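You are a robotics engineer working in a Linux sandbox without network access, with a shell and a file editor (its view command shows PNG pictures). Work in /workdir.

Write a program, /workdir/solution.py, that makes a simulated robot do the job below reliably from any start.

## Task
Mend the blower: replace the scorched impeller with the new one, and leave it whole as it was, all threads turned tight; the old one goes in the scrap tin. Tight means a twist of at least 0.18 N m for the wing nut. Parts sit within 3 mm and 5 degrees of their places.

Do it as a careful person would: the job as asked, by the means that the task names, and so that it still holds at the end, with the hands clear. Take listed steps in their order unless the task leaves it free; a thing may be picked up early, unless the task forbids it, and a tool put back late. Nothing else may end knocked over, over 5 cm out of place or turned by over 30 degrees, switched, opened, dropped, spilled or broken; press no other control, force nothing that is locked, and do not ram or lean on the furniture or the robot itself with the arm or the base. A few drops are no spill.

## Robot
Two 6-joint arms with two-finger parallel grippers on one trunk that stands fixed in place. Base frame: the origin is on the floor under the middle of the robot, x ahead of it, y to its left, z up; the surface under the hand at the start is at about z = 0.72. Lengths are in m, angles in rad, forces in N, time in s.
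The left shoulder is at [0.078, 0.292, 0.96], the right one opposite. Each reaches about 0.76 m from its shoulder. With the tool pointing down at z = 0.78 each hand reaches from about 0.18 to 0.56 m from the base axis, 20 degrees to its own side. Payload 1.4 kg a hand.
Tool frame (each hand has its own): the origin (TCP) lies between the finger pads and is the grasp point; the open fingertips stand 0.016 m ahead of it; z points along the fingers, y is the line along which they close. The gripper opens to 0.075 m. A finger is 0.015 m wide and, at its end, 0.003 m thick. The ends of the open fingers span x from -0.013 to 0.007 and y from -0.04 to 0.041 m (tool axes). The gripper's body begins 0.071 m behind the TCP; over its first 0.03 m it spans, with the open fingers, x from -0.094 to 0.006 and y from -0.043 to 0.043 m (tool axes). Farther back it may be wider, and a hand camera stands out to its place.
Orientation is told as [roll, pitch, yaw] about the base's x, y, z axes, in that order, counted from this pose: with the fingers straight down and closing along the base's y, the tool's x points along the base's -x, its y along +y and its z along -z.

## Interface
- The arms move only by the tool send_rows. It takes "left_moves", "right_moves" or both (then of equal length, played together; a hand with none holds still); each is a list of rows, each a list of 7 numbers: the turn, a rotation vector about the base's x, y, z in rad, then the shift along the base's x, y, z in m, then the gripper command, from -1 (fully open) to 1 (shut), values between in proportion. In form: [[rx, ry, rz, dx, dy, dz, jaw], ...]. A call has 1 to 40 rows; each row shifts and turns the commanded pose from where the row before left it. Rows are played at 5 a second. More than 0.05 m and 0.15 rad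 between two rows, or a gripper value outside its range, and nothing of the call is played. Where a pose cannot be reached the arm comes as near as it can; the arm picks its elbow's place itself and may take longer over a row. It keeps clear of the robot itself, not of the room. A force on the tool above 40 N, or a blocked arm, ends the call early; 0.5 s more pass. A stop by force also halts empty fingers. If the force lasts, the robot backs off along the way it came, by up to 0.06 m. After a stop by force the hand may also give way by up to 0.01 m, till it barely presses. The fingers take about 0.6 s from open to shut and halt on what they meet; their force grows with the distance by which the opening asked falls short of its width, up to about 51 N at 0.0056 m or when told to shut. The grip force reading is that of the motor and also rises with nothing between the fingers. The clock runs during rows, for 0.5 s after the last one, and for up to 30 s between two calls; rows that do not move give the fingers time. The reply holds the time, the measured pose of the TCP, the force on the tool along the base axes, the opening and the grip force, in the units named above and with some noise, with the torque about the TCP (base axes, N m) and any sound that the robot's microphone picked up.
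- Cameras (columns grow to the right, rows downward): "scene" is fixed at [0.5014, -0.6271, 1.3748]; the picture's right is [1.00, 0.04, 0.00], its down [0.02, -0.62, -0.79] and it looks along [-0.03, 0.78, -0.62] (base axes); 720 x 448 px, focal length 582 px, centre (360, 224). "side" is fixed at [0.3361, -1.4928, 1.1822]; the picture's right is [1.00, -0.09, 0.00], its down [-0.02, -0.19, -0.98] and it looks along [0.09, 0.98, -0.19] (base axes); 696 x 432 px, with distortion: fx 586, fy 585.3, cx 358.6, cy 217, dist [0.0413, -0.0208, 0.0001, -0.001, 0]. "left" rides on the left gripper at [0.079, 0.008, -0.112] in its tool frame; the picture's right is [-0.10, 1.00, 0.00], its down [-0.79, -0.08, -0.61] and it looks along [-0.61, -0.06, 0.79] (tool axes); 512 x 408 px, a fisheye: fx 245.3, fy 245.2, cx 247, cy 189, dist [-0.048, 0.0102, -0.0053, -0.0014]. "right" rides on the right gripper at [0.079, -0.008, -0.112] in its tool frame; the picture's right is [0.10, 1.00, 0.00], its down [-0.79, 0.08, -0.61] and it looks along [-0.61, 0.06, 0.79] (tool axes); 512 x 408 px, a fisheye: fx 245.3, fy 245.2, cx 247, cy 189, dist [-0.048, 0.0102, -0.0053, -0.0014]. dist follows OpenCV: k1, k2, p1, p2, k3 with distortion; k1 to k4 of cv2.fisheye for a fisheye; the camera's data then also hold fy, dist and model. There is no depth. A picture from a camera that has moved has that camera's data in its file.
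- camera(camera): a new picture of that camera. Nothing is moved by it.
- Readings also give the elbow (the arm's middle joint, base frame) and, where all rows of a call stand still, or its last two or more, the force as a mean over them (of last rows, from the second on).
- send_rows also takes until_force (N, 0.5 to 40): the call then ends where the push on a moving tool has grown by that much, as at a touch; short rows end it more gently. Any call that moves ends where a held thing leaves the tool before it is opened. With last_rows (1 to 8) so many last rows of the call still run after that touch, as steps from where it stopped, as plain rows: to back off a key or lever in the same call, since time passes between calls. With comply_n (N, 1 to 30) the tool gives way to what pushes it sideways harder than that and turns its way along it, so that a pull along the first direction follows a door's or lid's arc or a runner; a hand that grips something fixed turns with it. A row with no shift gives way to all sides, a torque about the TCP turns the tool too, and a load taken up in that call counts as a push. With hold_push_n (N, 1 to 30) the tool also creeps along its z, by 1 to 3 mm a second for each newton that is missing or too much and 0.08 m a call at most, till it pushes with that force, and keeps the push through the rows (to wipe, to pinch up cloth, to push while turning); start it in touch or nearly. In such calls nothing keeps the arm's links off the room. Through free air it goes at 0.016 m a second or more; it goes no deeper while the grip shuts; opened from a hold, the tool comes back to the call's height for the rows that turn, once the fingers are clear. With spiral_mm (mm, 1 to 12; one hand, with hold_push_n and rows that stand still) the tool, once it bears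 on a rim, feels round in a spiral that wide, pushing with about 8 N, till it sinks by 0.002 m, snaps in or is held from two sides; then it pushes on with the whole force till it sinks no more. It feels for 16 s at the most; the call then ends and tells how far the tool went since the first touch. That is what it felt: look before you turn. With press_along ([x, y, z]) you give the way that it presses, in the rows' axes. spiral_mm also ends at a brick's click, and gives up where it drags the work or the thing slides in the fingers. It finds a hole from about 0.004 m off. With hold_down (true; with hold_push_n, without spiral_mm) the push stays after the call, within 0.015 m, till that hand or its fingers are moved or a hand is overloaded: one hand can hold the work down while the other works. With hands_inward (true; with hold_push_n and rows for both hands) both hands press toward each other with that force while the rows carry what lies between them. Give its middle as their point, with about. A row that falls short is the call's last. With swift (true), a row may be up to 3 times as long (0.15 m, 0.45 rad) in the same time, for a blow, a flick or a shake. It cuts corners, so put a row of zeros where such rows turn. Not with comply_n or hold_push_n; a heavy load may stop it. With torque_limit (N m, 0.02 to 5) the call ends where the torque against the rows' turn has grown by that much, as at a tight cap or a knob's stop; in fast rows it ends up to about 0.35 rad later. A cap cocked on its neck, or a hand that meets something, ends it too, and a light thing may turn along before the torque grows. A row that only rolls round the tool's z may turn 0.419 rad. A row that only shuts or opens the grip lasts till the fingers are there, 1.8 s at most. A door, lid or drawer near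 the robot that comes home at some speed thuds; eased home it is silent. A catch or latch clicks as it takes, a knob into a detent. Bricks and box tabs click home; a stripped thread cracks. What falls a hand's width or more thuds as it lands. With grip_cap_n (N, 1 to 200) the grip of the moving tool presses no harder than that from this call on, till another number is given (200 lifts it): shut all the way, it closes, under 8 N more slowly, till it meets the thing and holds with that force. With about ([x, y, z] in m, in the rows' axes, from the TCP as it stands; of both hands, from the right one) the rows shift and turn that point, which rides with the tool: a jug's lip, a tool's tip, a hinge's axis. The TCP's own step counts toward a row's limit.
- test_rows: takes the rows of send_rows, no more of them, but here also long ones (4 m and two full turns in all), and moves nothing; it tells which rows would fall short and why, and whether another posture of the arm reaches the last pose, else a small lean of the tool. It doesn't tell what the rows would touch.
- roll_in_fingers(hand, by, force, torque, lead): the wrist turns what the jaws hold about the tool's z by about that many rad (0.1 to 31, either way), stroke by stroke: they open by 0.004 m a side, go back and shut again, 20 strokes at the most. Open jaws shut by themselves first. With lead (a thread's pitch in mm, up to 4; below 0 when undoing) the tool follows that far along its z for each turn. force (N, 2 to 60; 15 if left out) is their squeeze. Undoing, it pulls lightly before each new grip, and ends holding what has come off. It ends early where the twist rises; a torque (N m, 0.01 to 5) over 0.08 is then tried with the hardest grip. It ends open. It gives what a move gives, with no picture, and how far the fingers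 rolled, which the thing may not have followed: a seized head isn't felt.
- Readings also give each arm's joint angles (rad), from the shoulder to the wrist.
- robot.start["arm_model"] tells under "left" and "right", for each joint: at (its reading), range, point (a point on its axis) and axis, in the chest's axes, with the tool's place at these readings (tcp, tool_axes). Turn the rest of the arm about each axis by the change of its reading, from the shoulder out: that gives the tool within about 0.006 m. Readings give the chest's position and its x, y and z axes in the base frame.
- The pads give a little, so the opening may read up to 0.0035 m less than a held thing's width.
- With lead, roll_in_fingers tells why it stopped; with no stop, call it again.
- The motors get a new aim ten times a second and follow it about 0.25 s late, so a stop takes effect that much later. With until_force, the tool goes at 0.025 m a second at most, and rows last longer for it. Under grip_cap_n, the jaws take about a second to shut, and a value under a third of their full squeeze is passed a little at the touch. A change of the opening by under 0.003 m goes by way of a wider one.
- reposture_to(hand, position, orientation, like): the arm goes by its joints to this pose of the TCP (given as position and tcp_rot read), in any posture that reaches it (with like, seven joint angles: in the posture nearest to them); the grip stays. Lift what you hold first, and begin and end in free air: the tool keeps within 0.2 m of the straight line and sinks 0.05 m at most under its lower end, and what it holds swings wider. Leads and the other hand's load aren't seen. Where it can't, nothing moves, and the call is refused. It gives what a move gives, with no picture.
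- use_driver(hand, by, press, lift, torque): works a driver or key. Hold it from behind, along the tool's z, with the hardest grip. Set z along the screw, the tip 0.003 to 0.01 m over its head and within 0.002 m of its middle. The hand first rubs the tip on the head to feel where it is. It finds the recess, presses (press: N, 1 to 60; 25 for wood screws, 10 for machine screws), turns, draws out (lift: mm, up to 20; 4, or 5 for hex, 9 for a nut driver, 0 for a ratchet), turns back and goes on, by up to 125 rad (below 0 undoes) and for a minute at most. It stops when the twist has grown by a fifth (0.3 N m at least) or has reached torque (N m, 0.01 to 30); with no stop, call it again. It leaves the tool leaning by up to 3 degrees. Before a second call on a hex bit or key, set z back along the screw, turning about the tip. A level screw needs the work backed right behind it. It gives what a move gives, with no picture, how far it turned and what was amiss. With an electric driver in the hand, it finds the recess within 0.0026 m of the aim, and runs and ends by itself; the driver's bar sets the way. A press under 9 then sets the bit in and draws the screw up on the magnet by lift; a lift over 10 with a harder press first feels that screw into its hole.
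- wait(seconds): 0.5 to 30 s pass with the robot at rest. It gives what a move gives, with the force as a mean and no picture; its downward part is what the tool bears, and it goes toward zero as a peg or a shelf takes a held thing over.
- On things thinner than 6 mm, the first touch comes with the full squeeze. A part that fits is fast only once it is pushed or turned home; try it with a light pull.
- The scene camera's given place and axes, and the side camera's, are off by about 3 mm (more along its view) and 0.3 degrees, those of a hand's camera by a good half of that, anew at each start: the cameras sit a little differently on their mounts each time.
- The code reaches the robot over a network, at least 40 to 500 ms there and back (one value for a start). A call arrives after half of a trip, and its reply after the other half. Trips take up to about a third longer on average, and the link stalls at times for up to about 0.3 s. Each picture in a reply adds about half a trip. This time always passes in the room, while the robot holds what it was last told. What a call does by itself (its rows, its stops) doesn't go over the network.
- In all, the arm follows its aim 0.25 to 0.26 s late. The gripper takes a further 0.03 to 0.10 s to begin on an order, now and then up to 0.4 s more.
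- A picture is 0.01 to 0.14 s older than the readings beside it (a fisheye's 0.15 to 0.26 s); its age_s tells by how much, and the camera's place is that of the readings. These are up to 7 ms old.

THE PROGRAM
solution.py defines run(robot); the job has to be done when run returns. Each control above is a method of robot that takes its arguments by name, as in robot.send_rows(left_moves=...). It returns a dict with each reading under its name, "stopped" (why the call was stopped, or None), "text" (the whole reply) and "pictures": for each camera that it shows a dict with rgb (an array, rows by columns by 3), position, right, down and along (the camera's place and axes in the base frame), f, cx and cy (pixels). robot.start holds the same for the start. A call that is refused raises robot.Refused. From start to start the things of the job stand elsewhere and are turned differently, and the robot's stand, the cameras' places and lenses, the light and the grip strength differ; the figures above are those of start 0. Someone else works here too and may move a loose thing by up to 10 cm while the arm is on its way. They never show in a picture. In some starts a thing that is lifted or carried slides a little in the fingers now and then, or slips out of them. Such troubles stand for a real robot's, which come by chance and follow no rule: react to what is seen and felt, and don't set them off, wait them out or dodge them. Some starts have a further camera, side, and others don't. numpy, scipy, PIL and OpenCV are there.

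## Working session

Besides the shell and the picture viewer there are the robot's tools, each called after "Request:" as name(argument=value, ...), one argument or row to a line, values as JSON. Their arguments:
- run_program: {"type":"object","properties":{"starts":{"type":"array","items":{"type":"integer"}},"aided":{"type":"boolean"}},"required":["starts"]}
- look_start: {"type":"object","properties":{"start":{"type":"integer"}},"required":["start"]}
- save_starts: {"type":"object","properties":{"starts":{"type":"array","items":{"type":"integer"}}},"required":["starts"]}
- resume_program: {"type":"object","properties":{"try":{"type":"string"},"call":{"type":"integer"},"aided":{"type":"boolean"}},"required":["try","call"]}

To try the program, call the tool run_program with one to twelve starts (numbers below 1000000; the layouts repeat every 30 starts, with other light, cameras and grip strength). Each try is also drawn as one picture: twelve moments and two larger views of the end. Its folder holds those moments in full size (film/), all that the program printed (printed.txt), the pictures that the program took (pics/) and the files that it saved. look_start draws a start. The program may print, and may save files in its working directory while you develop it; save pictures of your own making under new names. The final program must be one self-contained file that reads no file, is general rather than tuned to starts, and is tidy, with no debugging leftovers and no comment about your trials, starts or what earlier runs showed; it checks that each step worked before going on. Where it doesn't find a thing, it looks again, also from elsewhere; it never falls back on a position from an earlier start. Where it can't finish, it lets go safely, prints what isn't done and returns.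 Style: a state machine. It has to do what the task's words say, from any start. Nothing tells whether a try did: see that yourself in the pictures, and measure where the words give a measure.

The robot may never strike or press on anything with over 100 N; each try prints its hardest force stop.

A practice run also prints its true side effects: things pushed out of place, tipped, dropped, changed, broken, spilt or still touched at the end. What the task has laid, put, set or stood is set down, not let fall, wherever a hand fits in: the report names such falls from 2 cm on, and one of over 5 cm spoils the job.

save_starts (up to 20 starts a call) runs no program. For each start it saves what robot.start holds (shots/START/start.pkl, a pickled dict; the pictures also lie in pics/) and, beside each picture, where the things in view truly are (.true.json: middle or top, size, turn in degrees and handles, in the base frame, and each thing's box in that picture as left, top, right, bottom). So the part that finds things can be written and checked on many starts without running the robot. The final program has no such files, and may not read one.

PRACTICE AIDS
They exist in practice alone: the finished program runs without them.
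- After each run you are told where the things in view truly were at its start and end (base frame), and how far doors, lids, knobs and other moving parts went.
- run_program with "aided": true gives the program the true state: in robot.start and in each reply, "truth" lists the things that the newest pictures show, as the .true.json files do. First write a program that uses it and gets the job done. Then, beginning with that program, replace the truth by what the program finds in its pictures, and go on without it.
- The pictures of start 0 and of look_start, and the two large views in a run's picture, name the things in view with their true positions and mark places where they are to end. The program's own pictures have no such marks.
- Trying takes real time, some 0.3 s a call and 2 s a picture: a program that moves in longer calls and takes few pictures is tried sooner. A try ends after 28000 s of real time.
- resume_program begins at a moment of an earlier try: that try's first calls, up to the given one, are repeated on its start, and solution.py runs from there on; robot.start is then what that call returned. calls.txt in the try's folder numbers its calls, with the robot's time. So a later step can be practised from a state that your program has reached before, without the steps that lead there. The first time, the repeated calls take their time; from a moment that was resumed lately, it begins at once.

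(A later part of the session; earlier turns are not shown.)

Request:
run_program(
  starts=[106,114,115,116,117,118,119,121,124,127,128,136],
  aided=false,
)

```text
start 106: the program ran to its end; ended at 1783 s after 919 calls; force stops 0; side effects: none; picture: runs/055_start106/film.png
truly, at the start (base frame, m): blower body middle [0.426, 0.038, 0.762], turned -41.0 degrees; blue fan cover middle [0.414, 0.024, 0.799], turned -41.0 degrees; finger guard middle [0.414, 0.024, 0.804], turned -41.0 degrees; impeller middle [0.354, 0.346, 0.745], turned 50.0 degrees; wing nut middle [0.359, 0.071, 0.805], turned -41.0 degrees; wing nut middle [0.468, -0.023, 0.805], turned -41.0 degrees; scorched impeller middle [0.414, 0.024, 0.787], turned -41.0 degrees; scrap tin top [0.666, -0.044, 0.724], turned -45.0 degrees; spares board middle [0.337, 0.265, 0.724], turned -33.0 degrees; leaflet middle [0.692, 0.194, 0.853], turned -49.0 degrees; scrap tin middle [0.666, -0.044, 0.737], turned -45.0 degrees
truly, at the end (base frame, m): blower body middle [0.427, 0.038, 0.762], turned -41.0 degrees; blue fan cover middle [0.414, 0.023, 0.799], turned -41.0 degrees; finger guard middle [0.413, 0.023, 0.804], turned -41.0 degrees; impeller middle [0.414, 0.024, 0.787], turned 4.0 degrees; wing nut middle [0.36, 0.071, 0.805], turned 4.0 degrees; wing nut middle [0.468, -0.024, 0.805], turned -111.0 degrees; scorched impeller middle [0.664, -0.04, 0.743], turned -119.0 degrees; scrap tin top [0.669, -0.046, 0.724], turned -45.0 degrees; spares board middle [0.337, 0.265, 0.724], turned -33.0 degrees
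Done: the wing nut is on the table.
Done: the wing nut is on the table.
Done: the finger guard is on the table.
Done: the fan cover is on the table.
Done: the scorched impeller is in the tin.
Done: the new impeller is on the blower.
Done: the fan cover is on the blower.
Done: the finger guard is on the blower.
The wing nut is tight, at a twist of 0.50 N m.
Done: the wing nut is on the blower.
The wing nut is tight, at a twist of 0.47 N m.
Done: the wing nut is on the blower.

start 114: the program ran to its end; ended at 1710 s after 1051 calls; force stops 0; side effects: none; picture: runs/055_start114/film.png
truly, at the start (base frame, m): blower body middle [0.57, 0.123, 0.762], turned -95.0 degrees; blue fan cover middle [0.551, 0.125, 0.799], turned -95.0 degrees; finger guard middle [0.551, 0.125, 0.804], turned -95.0 degrees; impeller middle [0.416, 0.096, 0.739], turned -60.0 degrees; wing nut middle [0.558, 0.196, 0.805], turned -95.0 degrees; wing nut middle [0.544, 0.053, 0.805], turned -95.0 degrees; scorched impeller middle [0.551, 0.125, 0.787], turned -95.0 degrees; scrap tin top [0.628, -0.155, 0.724], turned -88.0 degrees; spares board middle [0.527, 0.389, 0.724], turned -110.0 degrees; scrap tin middle [0.628, -0.155, 0.737], turned -88.0 degrees
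truly, at the end (base frame, m): blower body middle [0.57, 0.122, 0.762], turned -95.0 degrees; blue fan cover middle [0.551, 0.125, 0.799], turned -95.0 degrees; finger guard middle [0.552, 0.125, 0.804], turned -95.0 degrees; impeller middle [0.551, 0.124, 0.787], turned -50.0 degrees; wing nut middle [0.558, 0.196, 0.805], turned -103.0 degrees; wing nut middle [0.545, 0.052, 0.805], turned -54.0 degrees; scorched impeller middle [0.627, -0.153, 0.743], turned 142.0 degrees; scrap tin top [0.63, -0.156, 0.724], turned -88.0 degrees; spares board middle [0.527, 0.389, 0.724], turned -110.0 degrees
truly, parts that move: smoker lid turns from 0 (shut) to 102 (open) degrees: -0 at the start, -0 to -0 on the way, -0 at the end
Done: the wing nut is on the table.
Done: the wing nut is on the table.
Done: the finger guard is on the table.
Done: the fan cover is on the table.
Done: the scorched impeller is in the tin.
Done: the new impeller is on the blower.
Done: the fan cover is on the blower.
Done: the finger guard is on the blower.
The wing nut is tight, at a twist of 0.52 N m.
Done: the wing nut is on the blower.
The wing nut is tight, at a twist of 0.43 N m.
Done: the wing nut is on the blower.

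start 115: the program ran to its end; ended at 1588 s after 788 calls; force stops 0; side effects: none; picture: runs/055_start115/film.png
truly, at the start (base frame, m): blower body middle [0.412, 0.062, 0.762], turned -16.0 degrees; blue fan cover middle [0.407, 0.044, 0.799], turned -16.0 degrees; finger guard middle [0.407, 0.044, 0.804], turned -16.0 degrees; impeller middle [0.284, 0.214, 0.747], turned -40.0 degrees; wing nut middle [0.338, 0.064, 0.805], turned -16.0 degrees; wing nut middle [0.477, 0.024, 0.805], turned -16.0 degrees; scorched impeller middle [0.407, 0.044, 0.787], turned -16.0 degrees; scrap tin top [0.687, -0.019, 0.724], turned -65.0 degrees; spares board middle [0.307, 0.282, 0.724], turned -42.0 degrees; take-away box right back ear middle [0.357, -0.015, 0.611], turned to 0.0 degrees (shut 90.0, open 0.0); take-away box right lid wing middle [0.446, -0.089, 0.611], turned to 0.0 degrees (shut 90.0, open 0.0); take-away box right side middle [0.276, 0.066, 0.611], turned to 0.0 degrees (shut 90.0, open 0.0); take-away box right front ear middle [0.195, 0.148, 0.611], turned to -0.0 degrees (shut 90.0, open 0.0); leaflet middle [0.58, 0.384, 0.853], turned -45.0 degrees; scrap tin middle [0.687, -0.019, 0.737], turned -65.0 degrees; serving board middle [0.163, 0.339, 0.615], turned -45.0 degrees
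truly, at the end (base frame, m): blower body middle [0.412, 0.062, 0.762], turned -16.0 degrees; blue fan cover middle [0.408, 0.043, 0.799], turned -17.0 degrees; finger guard middle [0.408, 0.043, 0.804], turned -17.0 degrees; impeller middle [0.407, 0.044, 0.787], turned 29.0 degrees; wing nut middle [0.338, 0.064, 0.805], turned -57.0 degrees; wing nut middle [0.476, 0.024, 0.805], turned 8.0 degrees; scorched impeller middle [0.682, -0.013, 0.743], turned -117.0 degrees; scrap tin top [0.689, -0.02, 0.724], turned -65.0 degrees; spares board middle [0.307, 0.283, 0.724], turned -42.0 degrees; leaflet middle [0.58, 0.384, 0.853], turned -45.0 degrees; serving board middle [0.163, 0.339, 0.615], turned -45.0 degrees; take-away box right front ear middle [0.195, 0.148, 0.611], turned to -0.0 degrees (shut 90.0, open 0.0)
truly, parts that move: take-away box right back ear turns from 90 (shut) to 0 (open) degrees: 0 at the start, 0 to 0 on the way, 0 at the end; take-away box right lid wing turns from 90 (shut) to 0 (open) degrees: 0 at the start, 0 to 0 on the way, 0 at the end; take-away box right side turns from 90 (shut) to 0 (open) degrees: 0 at the start, 0 to 0 on the way, 0 at the end; take-away box right front ear turns from 90 (shut) to 0 (open) degrees: -0 at the start, -0 to -0 on the way, -0 at the end
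Done: the wing nut is on the table.
Done: the wing nut is on the table.
Done: the finger guard is on the table.
Done: the fan cover is on the table.
Done: the scorched impeller is in the tin.
Done: the new impeller is on the blower.
Done: the fan cover is on the blower.
Done: the finger guard is on the blower.
The wing nut is tight, at a twist of 0.46 N m.
Done: the wing nut is on the blower.
The wing nut is tight, at a twist of 0.49 N m.
Done: the wing nut is on the blower.

start 116: the program ran to its end; ended at 1369 s after 780 calls; force stops 0; side effects: none; picture: runs/055_start116/film.png
truly, at the start (base frame, m): blower body middle [0.449, 0.083, 0.762], turned -72.0 degrees; blue fan cover middle [0.431, 0.077, 0.799], turned -72.0 degrees; finger guard middle [0.431, 0.077, 0.804], turned -72.0 degrees; impeller middle [0.318, 0.343, 0.747], turned -137.0 degrees; wing nut middle [0.408, 0.145, 0.805], turned -72.0 degrees; wing nut middle [0.453, 0.008, 0.805], turned -72.0 degrees; scorched impeller middle [0.431, 0.077, 0.787], turned -72.0 degrees; scrap tin top [0.705, -0.042, 0.724], turned -60.0 degrees; spares board middle [0.28, 0.319, 0.724], turned -80.0 degrees; leaflet middle [0.624, 0.347, 0.853], turned -37.0 degrees; sauce cup middle [0.608, -0.226, 0.632], turned -45.0 degrees
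truly, at the end (base frame, m): blower body middle [0.449, 0.082, 0.762], turned -72.0 degrees; blue fan cover middle [0.431, 0.077, 0.799], turned -72.0 degrees; finger guard middle [0.431, 0.077, 0.804], turned -72.0 degrees; impeller middle [0.431, 0.076, 0.787], turned -162.0 degrees; wing nut middle [0.408, 0.144, 0.805], turned -97.0 degrees; wing nut middle [0.454, 0.008, 0.805], turned 2.0 degrees; scorched impeller middle [0.698, -0.035, 0.743], turned -161.0 degrees; scrap tin top [0.706, -0.043, 0.724], turned -60.0 degrees; spares board middle [0.28, 0.319, 0.724], turned -80.0 degrees; leaflet middle [0.624, 0.347, 0.853], turned -37.0 degrees
Done: the wing nut is on the table.
Done: the wing nut is on the table.
Done: the finger guard is on the table.
Done: the fan cover is on the table.
Done: the scorched impeller is in the tin.
Done: the new impeller is on the blower.
Done: the fan cover is on the blower.
Done: the finger guard is on the blower.
The wing nut is tight, at a twist of 0.65 N m.
Done: the wing nut is on the blower.
The wing nut is tight, at a twist of 0.52 N m.
Done: the wing nut is on the blower.

start 117: the program ran to its end; ended at 1784 s after 974 calls; force stops 0; side effects: none; picture: runs/055_start117/film.png
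truly, at the start (base frame, m): blower body middle [0.442, 0.055, 0.762], turned 3.0 degrees; blue fan cover middle [0.443, 0.036, 0.799], turned 3.0 degrees; finger guard middle [0.443, 0.036, 0.804], turned 3.0 degrees; impeller middle [0.285, 0.269, 0.747], turned -145.0 degrees; wing nut middle [0.371, 0.032, 0.805], turned 3.0 degrees; wing nut middle [0.515, 0.04, 0.805], turned 3.0 degrees; scorched impeller middle [0.443, 0.036, 0.787], turned 3.0 degrees; scrap tin top [0.683, -0.055, 0.724], turned -37.0 degrees; spares board middle [0.234, 0.273, 0.724], turned -5.0 degrees; leaflet middle [0.703, 0.221, 0.853], turned -45.0 degrees; take-away box right back ear middle [0.357, -0.015, 0.611], turned to 0.0 degrees (shut 90.0, open 0.0); take-away box right side middle [0.276, 0.066, 0.611], turned to 0.0 degrees (shut 90.0, open 0.0); scrap tin middle [0.683, -0.055, 0.737], turned -37.0 degrees
truly, at the end (base frame, m): blower body middle [0.442, 0.055, 0.762], turned 3.0 degrees; blue fan cover middle [0.443, 0.036, 0.799], turned 3.0 degrees; finger guard middle [0.443, 0.035, 0.804], turned 3.0 degrees; impeller middle [0.443, 0.036, 0.787], turned -132.0 degrees; wing nut middle [0.371, 0.032, 0.805], turned -115.0 degrees; wing nut middle [0.515, 0.04, 0.805], turned -112.0 degrees; scorched impeller middle [0.676, -0.048, 0.743], turned -76.0 degrees; scrap tin top [0.684, -0.055, 0.724], turned -37.0 degrees; spares board middle [0.234, 0.273, 0.724], turned -5.0 degrees
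truly, parts that move: take-away box right back ear turns from 90 (shut) to 0 (open) degrees: 0 at the start, 0 to 0 on the way, 0 at the end; take-away box right side turns from 90 (shut) to 0 (open) degrees: 0 at the start, 0 to 0 on the way, 0 at the end
Done: the wing nut is on the table.
Done: the wing nut is on the table.
Done: the finger guard is on the table.
Done: the fan cover is on the table.
Done: the scorched impeller is in the tin.
Done: the new impeller is on the blower.
Done: the fan cover is on the blower.
Done: the finger guard is on the blower.
The wing nut is tight, at a twist of 0.64 N m.
Done: the wing nut is on the blower.
The wing nut is tight, at a twist of 0.67 N m.
Done: the wing nut is on the blower.

start 118: the program ran to its end; ended at 1468 s after 787 calls; force stops 0; side effects: none; picture: runs/055_start118/film.png
truly, at the start (base frame, m): blower body middle [0.41, 0.109, 0.762], turned -57.0 degrees; blue fan cover middle [0.394, 0.099, 0.799], turned -57.0 degrees; finger guard middle [0.394, 0.099, 0.804], turned -57.0 degrees; impeller middle [0.333, 0.388, 0.739], turned -133.0 degrees; wing nut middle [0.355, 0.159, 0.805], turned -57.0 degrees; wing nut middle [0.433, 0.038, 0.805], turned -57.0 degrees; scorched impeller middle [0.394, 0.099, 0.787], turned -57.0 degrees; scrap tin top [0.647, -0.024, 0.724], turned -54.0 degrees; spares board middle [0.229, 0.31, 0.724], turned -8.0 degrees; scrap tin middle [0.647, -0.024, 0.737], turned -54.0 degrees; leaflet middle [0.621, 0.298, 0.853], turned -45.0 degrees
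truly, at the end (base frame, m): blower body middle [0.41, 0.109, 0.762], turned -57.0 degrees; blue fan cover middle [0.395, 0.099, 0.799], turned -58.0 degrees; finger guard middle [0.394, 0.098, 0.804], turned -58.0 degrees; impeller middle [0.394, 0.099, 0.787], turned -147.0 degrees; wing nut middle [0.355, 0.159, 0.805], turned -17.0 degrees; wing nut middle [0.433, 0.038, 0.805], turned 4.0 degrees; scorched impeller middle [0.638, -0.016, 0.743], turned -163.0 degrees; scrap tin top [0.647, -0.024, 0.724], turned -54.0 degrees; spares board middle [0.229, 0.31, 0.724], turned -8.0 degrees; leaflet middle [0.621, 0.298, 0.853], turned -45.0 degrees
Done: the wing nut is on the table.
Done: the wing nut is on the table.
Done: the finger guard is on the table.
Done: the fan cover is on the table.
Done: the scorched impeller is in the tin.
Done: the new impeller is on the blower.
Done: the fan cover is on the blower.
Done: the finger guard is on the blower.
The wing nut is tight, at a twist of 0.62 N m.
Done: the wing nut is on the blower.
The wing nut is tight, at a twist of 0.54 N m.
Done: the wing nut is on the blower.

start 119: the program ran to its end; ended at 1472 s after 754 calls; force stops 0; side effects: none; picture: runs/055_start119/film.png
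truly, at the start (base frame, m): blower body middle [0.411, 0.101, 0.762], turned -35.0 degrees; blue fan cover middle [0.4, 0.085, 0.799], turned -35.0 degrees; finger guard middle [0.4, 0.085, 0.804], turned -35.0 degrees; impeller middle [0.322, 0.418, 0.747], turned -19.0 degrees; wing nut middle [0.341, 0.126, 0.805], turned -35.0 degrees; wing nut middle [0.459, 0.044, 0.805], turned -35.0 degrees; scorched impeller middle [0.4, 0.085, 0.787], turned -35.0 degrees; scrap tin top [0.674, 0.034, 0.724], turned -60.0 degrees; spares board middle [0.279, 0.397, 0.724], turned -31.0 degrees; take-away box right side middle [0.276, 0.137, 0.611], turned to 0.0 degrees (shut 90.0, open 0.0); take-away box right front ear middle [0.195, 0.218, 0.611], turned to -0.0 degrees (shut 90.0, open 0.0); take-away box right back ear middle [0.357, 0.056, 0.611], turned to 0.0 degrees (shut 90.0, open 0.0); leaflet middle [0.681, 0.325, 0.853], turned -46.0 degrees
truly, at the end (base frame, m): blower body middle [0.41, 0.101, 0.762], turned -35.0 degrees; blue fan cover middle [0.399, 0.085, 0.799], turned -35.0 degrees; finger guard middle [0.399, 0.085, 0.804], turned -35.0 degrees; impeller middle [0.399, 0.085, 0.787], turned -80.0 degrees; wing nut middle [0.34, 0.126, 0.805], turned -37.0 degrees; wing nut middle [0.458, 0.044, 0.805], turned 7.0 degrees; scorched impeller middle [0.671, 0.04, 0.743], turned -114.0 degrees; scrap tin top [0.676, 0.033, 0.724], turned -60.0 degrees; spares board middle [0.279, 0.397, 0.724], turned -31.0 degrees; take-away box right front ear middle [0.195, 0.218, 0.611], turned to -0.0 degrees (shut 90.0, open 0.0); take-away box right side middle [0.276, 0.137, 0.611], turned to 0.0 degrees (shut 90.0, open 0.0); leaflet middle [0.681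, 0.325, 0.853], turned -46.0 degrees
truly, parts that move: take-away box right side turns from 90 (shut) to 0 (open) degrees: 0 at the start, 0 to 0 on the way, 0 at the end; take-away box right front ear turns from 90 (shut) to 0 (open) degrees: -0 at the start, -0 to -0 on the way, -0 at the end; take-away box right back ear turns from 90 (shut) to 0 (open) degrees: 0 at the start, 0 to 0 on the way, 0 at the end
Done: the wing nut is on the table.
Done: the wing nut is on the table.
Done: the finger guard is on the table.
Done: the fan cover is on the table.
Done: the scorched impeller is in the tin.
Done: the new impeller is on the blower.
Done: the fan cover is on the blower.
Done: the finger guard is on the blower.
The wing nut is tight, at a twist of 0.48 N m.
Done: the wing nut is on the blower.
The wing nut is tight, at a twist of 0.47 N m.
Done: the wing nut is on the blower.

start 121: the program ran to its end; ended at 1536 s after 952 calls; force stops 0; side effects: none; picture: runs/055_start121/film.png
truly, at the start (base frame, m): blower body middle [0.434, 0.047, 0.762], turned -58.0 degrees; blue fan cover middle [0.418, 0.037, 0.799], turned -58.0 degrees; finger guard middle [0.418, 0.037, 0.804], turned -58.0 degrees; impeller middle [0.325, 0.247, 0.747], turned -93.0 degrees; wing nut middle [0.379, 0.098, 0.805], turned -58.0 degrees; wing nut middle [0.456, -0.024, 0.805], turned -58.0 degrees; scorched impeller middle [0.418, 0.037, 0.787], turned -58.0 degrees; scrap tin top [0.696, -0.02, 0.724], turned -41.0 degrees; spares board middle [0.305, 0.285, 0.724], turned -31.0 degrees; take-away box right back ear middle [0.357, -0.015, 0.611], turned to 0.0 degrees (shut 90.0, open 0.0); take-away box right side middle [0.276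, 0.066, 0.611], turned to 0.0 degrees (shut 90.0, open 0.0); take-away box right front ear middle [0.195, 0.148, 0.611], turned to -0.0 degrees (shut 90.0, open 0.0); leaflet middle [0.665, 0.299, 0.853], turned -43.0 degrees; scrap tin middle [0.696, -0.02, 0.737], turned -41.0 degrees
truly, at the end (base frame, m): blower body middle [0.434, 0.047, 0.762], turned -58.0 degrees; blue fan cover middle [0.418, 0.036, 0.799], turned -58.0 degrees; finger guard middle [0.418, 0.037, 0.804], turned -58.0 degrees; impeller middle [0.417, 0.037, 0.787], turned -148.0 degrees; wing nut middle [0.38, 0.098, 0.805], turned 6.0 degrees; wing nut middle [0.455, -0.024, 0.805], turned 1.0 degrees; scorched impeller middle [0.69, -0.014, 0.743], turned -117.0 degrees; scrap tin top [0.699, -0.022, 0.724], turned -41.0 degrees; spares board middle [0.305, 0.285, 0.724], turned -31.0 degrees; leaflet middle [0.665, 0.299, 0.853], turned -43.0 degrees; take-away box right front ear middle [0.195, 0.148, 0.611], turned to -0.0 degrees (shut 90.0, open 0.0)
truly, parts that move: take-away box right back ear turns from 90 (shut) to 0 (open) degrees: 0 at the start, 0 to 0 on the way, 0 at the end; take-away box right side turns from 90 (shut) to 0 (open) degrees: 0 at the start, 0 to 0 on the way, 0 at the end; take-away box right front ear turns from 90 (shut) to 0 (open) degrees: -0 at the start, -0 to -0 on the way, -0 at the end
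Done: the wing nut is on the table.
Done: the wing nut is on the table.
Done: the finger guard is on the table.
Done: the fan cover is on the table.
Done: the scorched impeller is in the tin.
Done: the new impeller is on the blower.
Done: the fan cover is on the blower.
Done: the finger guard is on the blower.
The wing nut is tight, at a twist of 0.46 N m.
Done: the wing nut is on the blower.
Trouble: a wing nut does not get tight.
The wing nut is tight, at a twist of 0.56 N m.
Done: the wing nut is on the blower.

start 124: the program ran to its end; ended at 1289 s after 742 calls; force stops 0; side effects: none; picture: runs/055_start124/film.png
truly, at the start (base frame, m): blower body middle [0.483, 0.179, 0.762], turned -24.0 degrees; blue fan cover middle [0.475, 0.162, 0.799], turned -24.0 degrees; finger guard middle [0.475, 0.162, 0.804], turned -24.0 degrees; impeller middle [0.329, 0.31, 0.747], turned -142.0 degrees; wing nut middle [0.409, 0.191, 0.805], turned -24.0 degrees; wing nut middle [0.541, 0.132, 0.805], turned -24.0 degrees; scorched impeller middle [0.475, 0.162, 0.787], turned -24.0 degrees; scrap tin top [0.725, 0.078, 0.724], turned -50.0 degrees; spares board middle [0.346, 0.376, 0.724], turned -30.0 degrees; take-away box right side middle [0.311, 0.172, 0.611], turned to 0.0 degrees (shut 90.0, open 0.0); take-away box right front ear middle [0.23, 0.254, 0.611], turned to -0.0 degrees (shut 90.0, open 0.0); take-away box right back ear middle [0.393, 0.091, 0.611], turned to 0.0 degrees (shut 90.0, open 0.0); take-away box right lid wing middle [0.481, 0.017, 0.611], turned to 0.0 degrees (shut 90.0, open 0.0); leaflet middle [0.76, 0.316, 0.853], turned -49.0 degrees; serving board middle [0.198, 0.445, 0.615], turned -45.0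 degrees
truly, at the end (base frame, m): blower body middle [0.482, 0.178, 0.762], turned -24.0 degrees; blue fan cover middle [0.475, 0.161, 0.799], turned -24.0 degrees; finger guard middle [0.475, 0.16, 0.804], turned -24.0 degrees; impeller middle [0.475, 0.161, 0.787], turned 156.0 degrees; wing nut middle [0.409, 0.19, 0.805], turned 15.0 degrees; wing nut middle [0.54, 0.132, 0.805], turned -86.0 degrees; scorched impeller middle [0.724, 0.083, 0.743], turned -107.0 degrees; scrap tin top [0.73, 0.077, 0.724], turned -50.0 degrees; spares board middle [0.346, 0.376, 0.724], turned -30.0 degrees; take-away box right front ear middle [0.23, 0.254, 0.611], turned to -0.0 degrees (shut 90.0, open 0.0); take-away box right side middle [0.311, 0.172, 0.611], turned to 0.0 degrees (shut 90.0, open 0.0); serving board middle [0.198, 0.445, 0.615], turned -45.0 degrees
truly, parts that move: take-away box right side turns from 90 (shut) to 0 (open) degrees: 0 at the start, 0 to 0 on the way, 0 at the end; take-away box right front ear turns from 90 (shut) to 0 (open) degrees: -0 at the start, -0 to -0 on the way, -0 at the end; take-away box right back ear turns from 90 (shut) to 0 (open) degrees: 0 at the start, 0 to 0 on the way, 0 at the end; take-away box right lid wing turns from 90 (shut) to 0 (open) degrees: 0 at the start, 0 to 0 on the way, 0 at the end
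Done: the wing nut is on the table.
Done: the wing nut is on the table.
Done: the finger guard is on the table.
Done: the fan cover is on the table.
Done: the scorched impeller is in the tin.
Done: the new impeller is on the blower.
Done: the fan cover is on the blower.
Done: the finger guard is on the blower.
The wing nut is tight, at a twist of 0.52 N m.
Done: the wing nut is on the blower.
The wing nut is tight, at a twist of 0.49 N m.
Done: the wing nut is on the blower.

start 127: the program ran to its end; ended at 1276 s after 740 calls; force stops 0; side effects: none; picture: runs/055_start127/film.png
truly, at the start (base frame, m): blower body middle [0.393, 0.066, 0.762], turned -22.0 degrees; blue fan cover middle [0.386, 0.048, 0.799], turned -22.0 degrees; finger guard middle [0.386, 0.048, 0.804], turned -22.0 degrees; impeller middle [0.363, 0.322, 0.745], turned 41.0 degrees; wing nut middle [0.319, 0.075, 0.805], turned -22.0 degrees; wing nut middle [0.453, 0.021, 0.805], turned -22.0 degrees; scorched impeller middle [0.386, 0.048, 0.787], turned -22.0 degrees; scrap tin top [0.656, -0.027, 0.724], turned -54.0 degrees; spares board middle [0.259, 0.339, 0.724], turned -37.0 degrees; take-away box right side middle [0.241, 0.101, 0.611], turned to 0.0 degrees (shut 90.0, open 0.0); scrap tin middle [0.656, -0.027, 0.737], turned -54.0 degrees; leaflet middle [0.645, 0.328, 0.853], turned -35.0 degrees
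truly, at the end (base frame, m): blower body middle [0.393, 0.066, 0.762], turned -22.0 degrees; blue fan cover middle [0.386, 0.049, 0.799], turned -22.0 degrees; finger guard middle [0.386, 0.049, 0.804], turned -23.0 degrees; impeller middle [0.386, 0.049, 0.787], turned -22.0 degrees; wing nut middle [0.319, 0.076, 0.805], turned -55.0 degrees; wing nut middle [0.452, 0.022, 0.805], turned 18.0 degrees; scorched impeller middle [0.653, -0.02, 0.743], turned -118.0 degrees; scrap tin top [0.657, -0.027, 0.724], turned -54.0 degrees; spares board middle [0.259, 0.339, 0.724], turned -37.0 degrees; leaflet middle [0.645, 0.328, 0.853], turned -35.0 degrees; take-away box right side middle [0.241, 0.101, 0.611], turned to 0.0 degrees (shut 90.0, open 0.0)
truly, parts that move: take-away box right side turns from 90 (shut) to 0 (open) degrees: 0 at the start, 0 to 0 on the way, 0 at the end
Done: the wing nut is on the table.
Done: the wing nut is on the table.
Done: the finger guard is on the table.
Done: the fan cover is on the table.
Done: the scorched impeller is in the tin.
Done: the new impeller is on the blower.
Done: the fan cover is on the blower.
Done: the finger guard is on the blower.
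The wing nut is tight, at a twist of 0.48 N m.
Done: the wing nut is on the blower.
The wing nut is tight, at a twist of 1.07 N m.
Done: the wing nut is on the blower.

start 128: the program ran to its end; ended at 1297 s after 781 calls; force stops 0; side effects: none; picture: runs/055_start128/film.png
truly, at the start (base frame, m): blower body middle [0.354, 0.069, 0.762], turned -52.0 degrees; blue fan cover middle [0.339, 0.057, 0.799], turned -52.0 degrees; finger guard middle [0.339, 0.057, 0.804], turned -52.0 degrees; impeller middle [0.27, 0.284, 0.747], turned 74.0 degrees; wing nut middle [0.294, 0.114, 0.805], turned -52.0 degrees; wing nut middle [0.383, 0.001, 0.805], turned -52.0 degrees; scorched impeller middle [0.339, 0.057, 0.787], turned -52.0 degrees; scrap tin top [0.657, -0.036, 0.724], turned -68.0 degrees; spares board middle [0.258, 0.308, 0.724], turned -62.0 degrees; leaflet middle [0.602, 0.366, 0.853], turned -37.0 degrees
truly, at the end (base frame, m): blower body middle [0.353, 0.069, 0.762], turned -52.0 degrees; blue fan cover middle [0.338, 0.057, 0.799], turned -52.0 degrees; finger guard middle [0.338, 0.057, 0.804], turned -52.0 degrees; impeller middle [0.338, 0.057, 0.787], turned -52.0 degrees; wing nut middle [0.294, 0.114, 0.805], turned 0.0 degrees; wing nut middle [0.383, 0.001, 0.805], turned -30.0 degrees; scorched impeller middle [0.653, -0.033, 0.743], turned -119.0 degrees; scrap tin top [0.66, -0.038, 0.724], turned -68.0 degrees; spares board middle [0.258, 0.308, 0.724], turned -62.0 degrees; leaflet middle [0.602, 0.366, 0.853], turned -37.0 degrees
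Done: the wing nut is on the table.
Done: the wing nut is on the table.
Done: the finger guard is on the table.
Done: the fan cover is on the table.
Done: the scorched impeller is in the tin.
Done: the new impeller is on the blower.
Done: the fan cover is on the blower.
Done: the finger guard is on the blower.
The wing nut is tight, at a twist of 0.55 N m.
Done: the wing nut is on the blower.
The wing nut is tight, at a twist of 0.47 N m.
Done: the wing nut is on the blower.

start 136: the program ran to its end; ended at 1729 s after 1008 calls; force stops 0; side effects: none; picture: runs/055_start136/film.png
truly, at the start (base frame, m): blower body middle [0.426, 0.038, 0.762], turned -41.0 degrees; blue fan cover middle [0.414, 0.024, 0.799], turned -41.0 degrees; finger guard middle [0.414, 0.024, 0.804], turned -41.0 degrees; impeller middle [0.354, 0.346, 0.745], turned 50.0 degrees; wing nut middle [0.359, 0.071, 0.805], turned -41.0 degrees; wing nut middle [0.468, -0.023, 0.805], turned -41.0 degrees; scorched impeller middle [0.414, 0.024, 0.787], turned -41.0 degrees; scrap tin top [0.666, -0.044, 0.724], turned -45.0 degrees; spares board middle [0.337, 0.265, 0.724], turned -33.0 degrees; take-away box right back ear middle [0.357, -0.015, 0.611], turned to 0.0 degrees (shut 90.0, open 0.0); take-away box right lid wing middle [0.446, -0.089, 0.611], turned to 0.0 degrees (shut 90.0, open 0.0); take-away box right side middle [0.276, 0.066, 0.611], turned to 0.0 degrees (shut 90.0, open 0.0); take-away box right front ear middle [0.195, 0.148, 0.611], turned to -0.0 degrees (shut 90.0, open 0.0); leaflet middle [0.692, 0.194, 0.853], turned -49.0 degrees; serving board middle [0.163, 0.339, 0.615], turned -45.0 degrees; scrap tin middle [0.666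, -0.044, 0.737], turned -45.0 degrees
truly, at the end (base frame, m): blower body middle [0.426, 0.038, 0.762], turned -41.0 degrees; blue fan cover middle [0.414, 0.023, 0.799], turned -41.0 degrees; finger guard middle [0.414, 0.023, 0.804], turned -41.0 degrees; impeller middle [0.414, 0.023, 0.787], turned 4.0 degrees; wing nut middle [0.359, 0.071, 0.805], turned -114.0 degrees; wing nut middle [0.468, -0.024, 0.805], turned -27.0 degrees; scorched impeller middle [0.667, -0.044, 0.743], turned -117.0 degrees; scrap tin top [0.668, -0.045, 0.724], turned -45.0 degrees; spares board middle [0.337, 0.265, 0.724], turned -33.0 degrees; serving board middle [0.163, 0.339, 0.615], turned -45.0 degrees; take-away box right front ear middle [0.195, 0.148, 0.611], turned to -0.0 degrees (shut 90.0, open 0.0)
truly, parts that move: take-away box right back ear turns from 90 (shut) to 0 (open) degrees: 0 at the start, 0 to 0 on the way, 0 at the end; take-away box right lid wing turns from 90 (shut) to 0 (open) degrees: 0 at the start, 0 to 0 on the way, 0 at the end; take-away box right side turns from 90 (shut) to 0 (open) degrees: 0 at the start, 0 to 0 on the way, 0 at the end; take-away box right front ear turns from 90 (shut) to 0 (open) degrees: -0 at the start, -0 to -0 on the way, -0 at the end
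Done: the wing nut is on the table.
Done: the wing nut is on the table.
Done: the finger guard is on the table.
Done: the fan cover is on the table.
Done: the scorched impeller is in the tin.
Done: the new impeller is on the blower.
Done: the fan cover is on the blower.
Done: the finger guard is on the blower.
The wing nut is tight, at a twist of 0.54 N m.
Done: the wing nut is on the blower.
The wing nut is tight, at a twist of 0.51 N m.
Done: the wing nut is on the blower.
```

```bash
cd /workdir; cmp solution.py runs/055_start121/solution.py && cmp solution.py dev/final_055.py && echo same; grep -n "open(\|pickle\|truth\|imwrite\|sys\.\|os\." solution.py; head -30 solution.py; grep -il "crack" runs/055_start*/calls.txt runs/055_start*/printed.txt; wc -l runs/055_start121/calls.txt
```

```text
same
"""Mends the blower: the scorched impeller goes into the scrap tin and the new one takes its place.

The left arm does the work, guided by its own camera. The blower is also its yardstick: every view
of it corrects what is known of the arm's errors. Heights are felt, and each step is checked.
"""

from collections import namedtuple
from contextlib import suppress
from itertools import product

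import cv2
import numpy as np

cv2.setNumThreads(1)
UP = np.array([0.0, 0.0, 1.0])
TOOL_DOWN = np.diag([-1.0, 1.0, -1.0])
TIP = np.array([0.0015, 0, 0.016])


# ---------------------------------------------------------------- rigid motions

def rot(vector):
    return cv2.Rodrigues(np.array(vector, float))[0]


def rotvec(R):
    sine = np.array([R[2, 1] - R[1, 2], R[0, 2] - R[2, 0], R[1, 0] - R[0, 1]]) / 2
    if np.trace(R) > 2.9999:
        return sine
    return cv2.Rodrigues(np.ascontiguousarray(R))[0].ravel()
952 runs/055_start121/calls.txt
```

View /workdir/runs/055_start121/film.png

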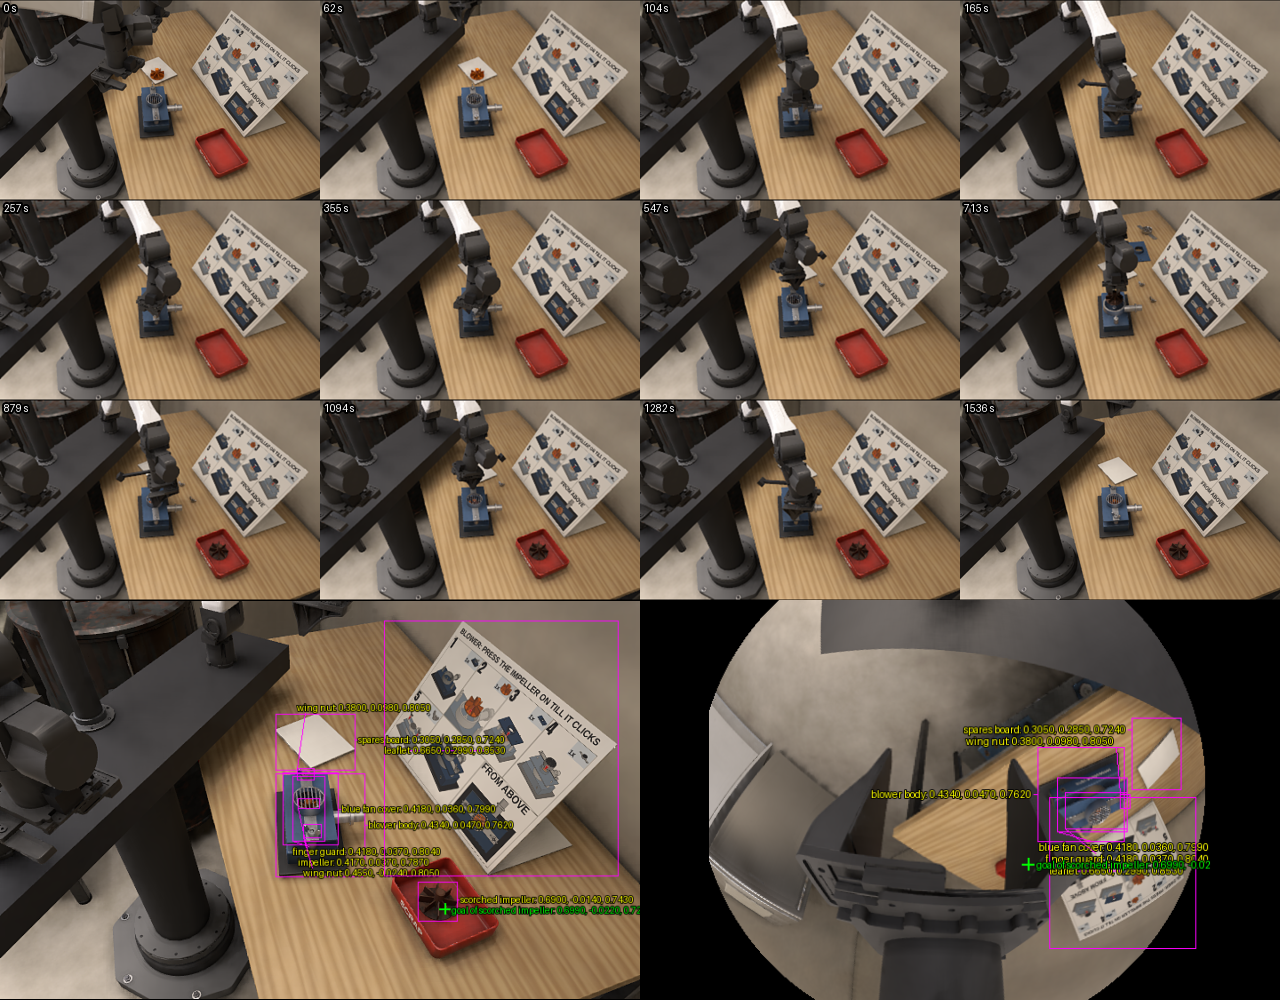

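View /workdir/runs/055_start127/film.png

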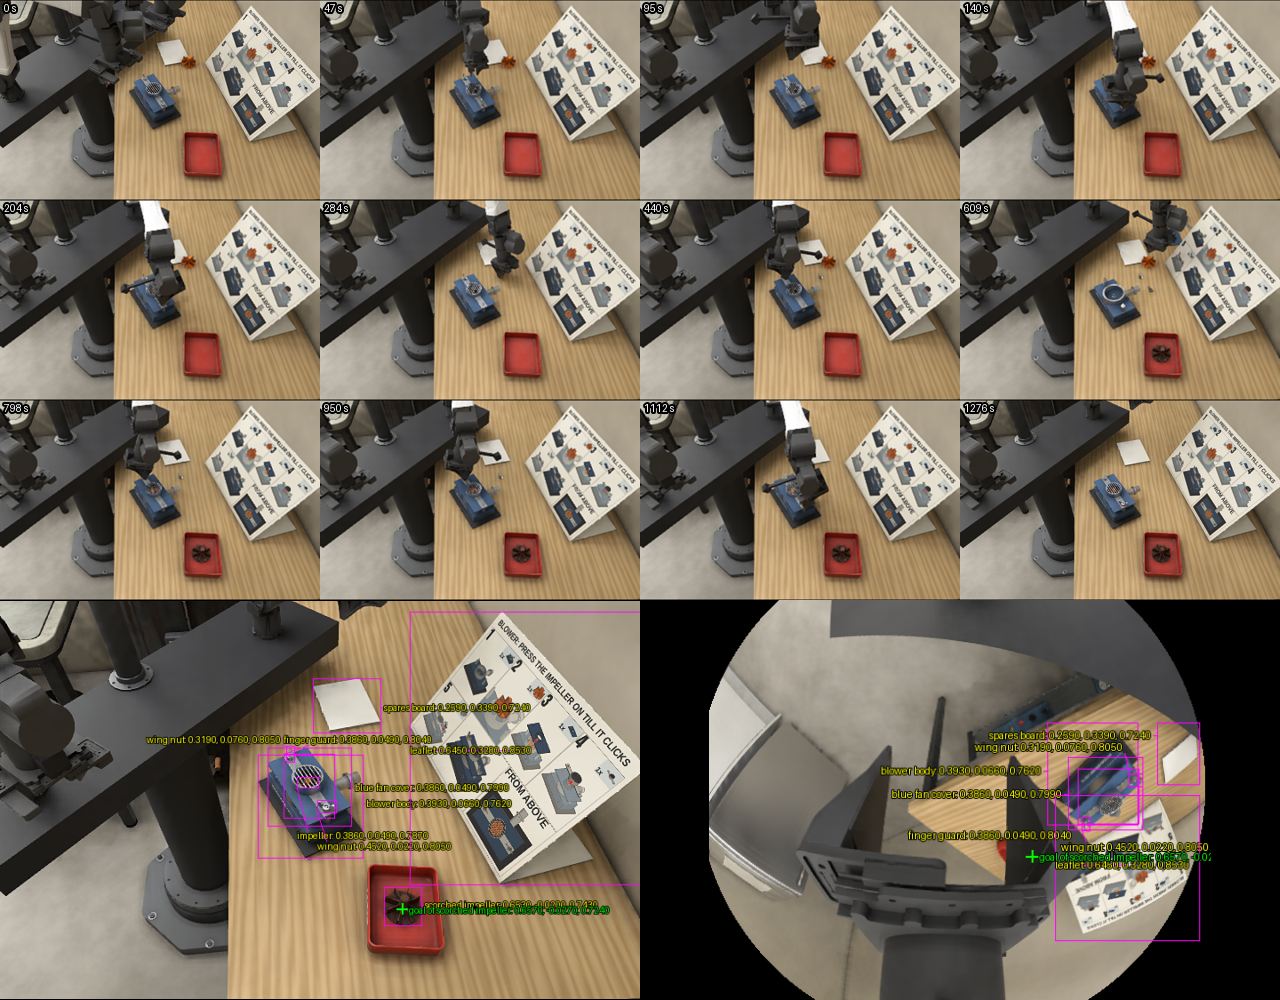

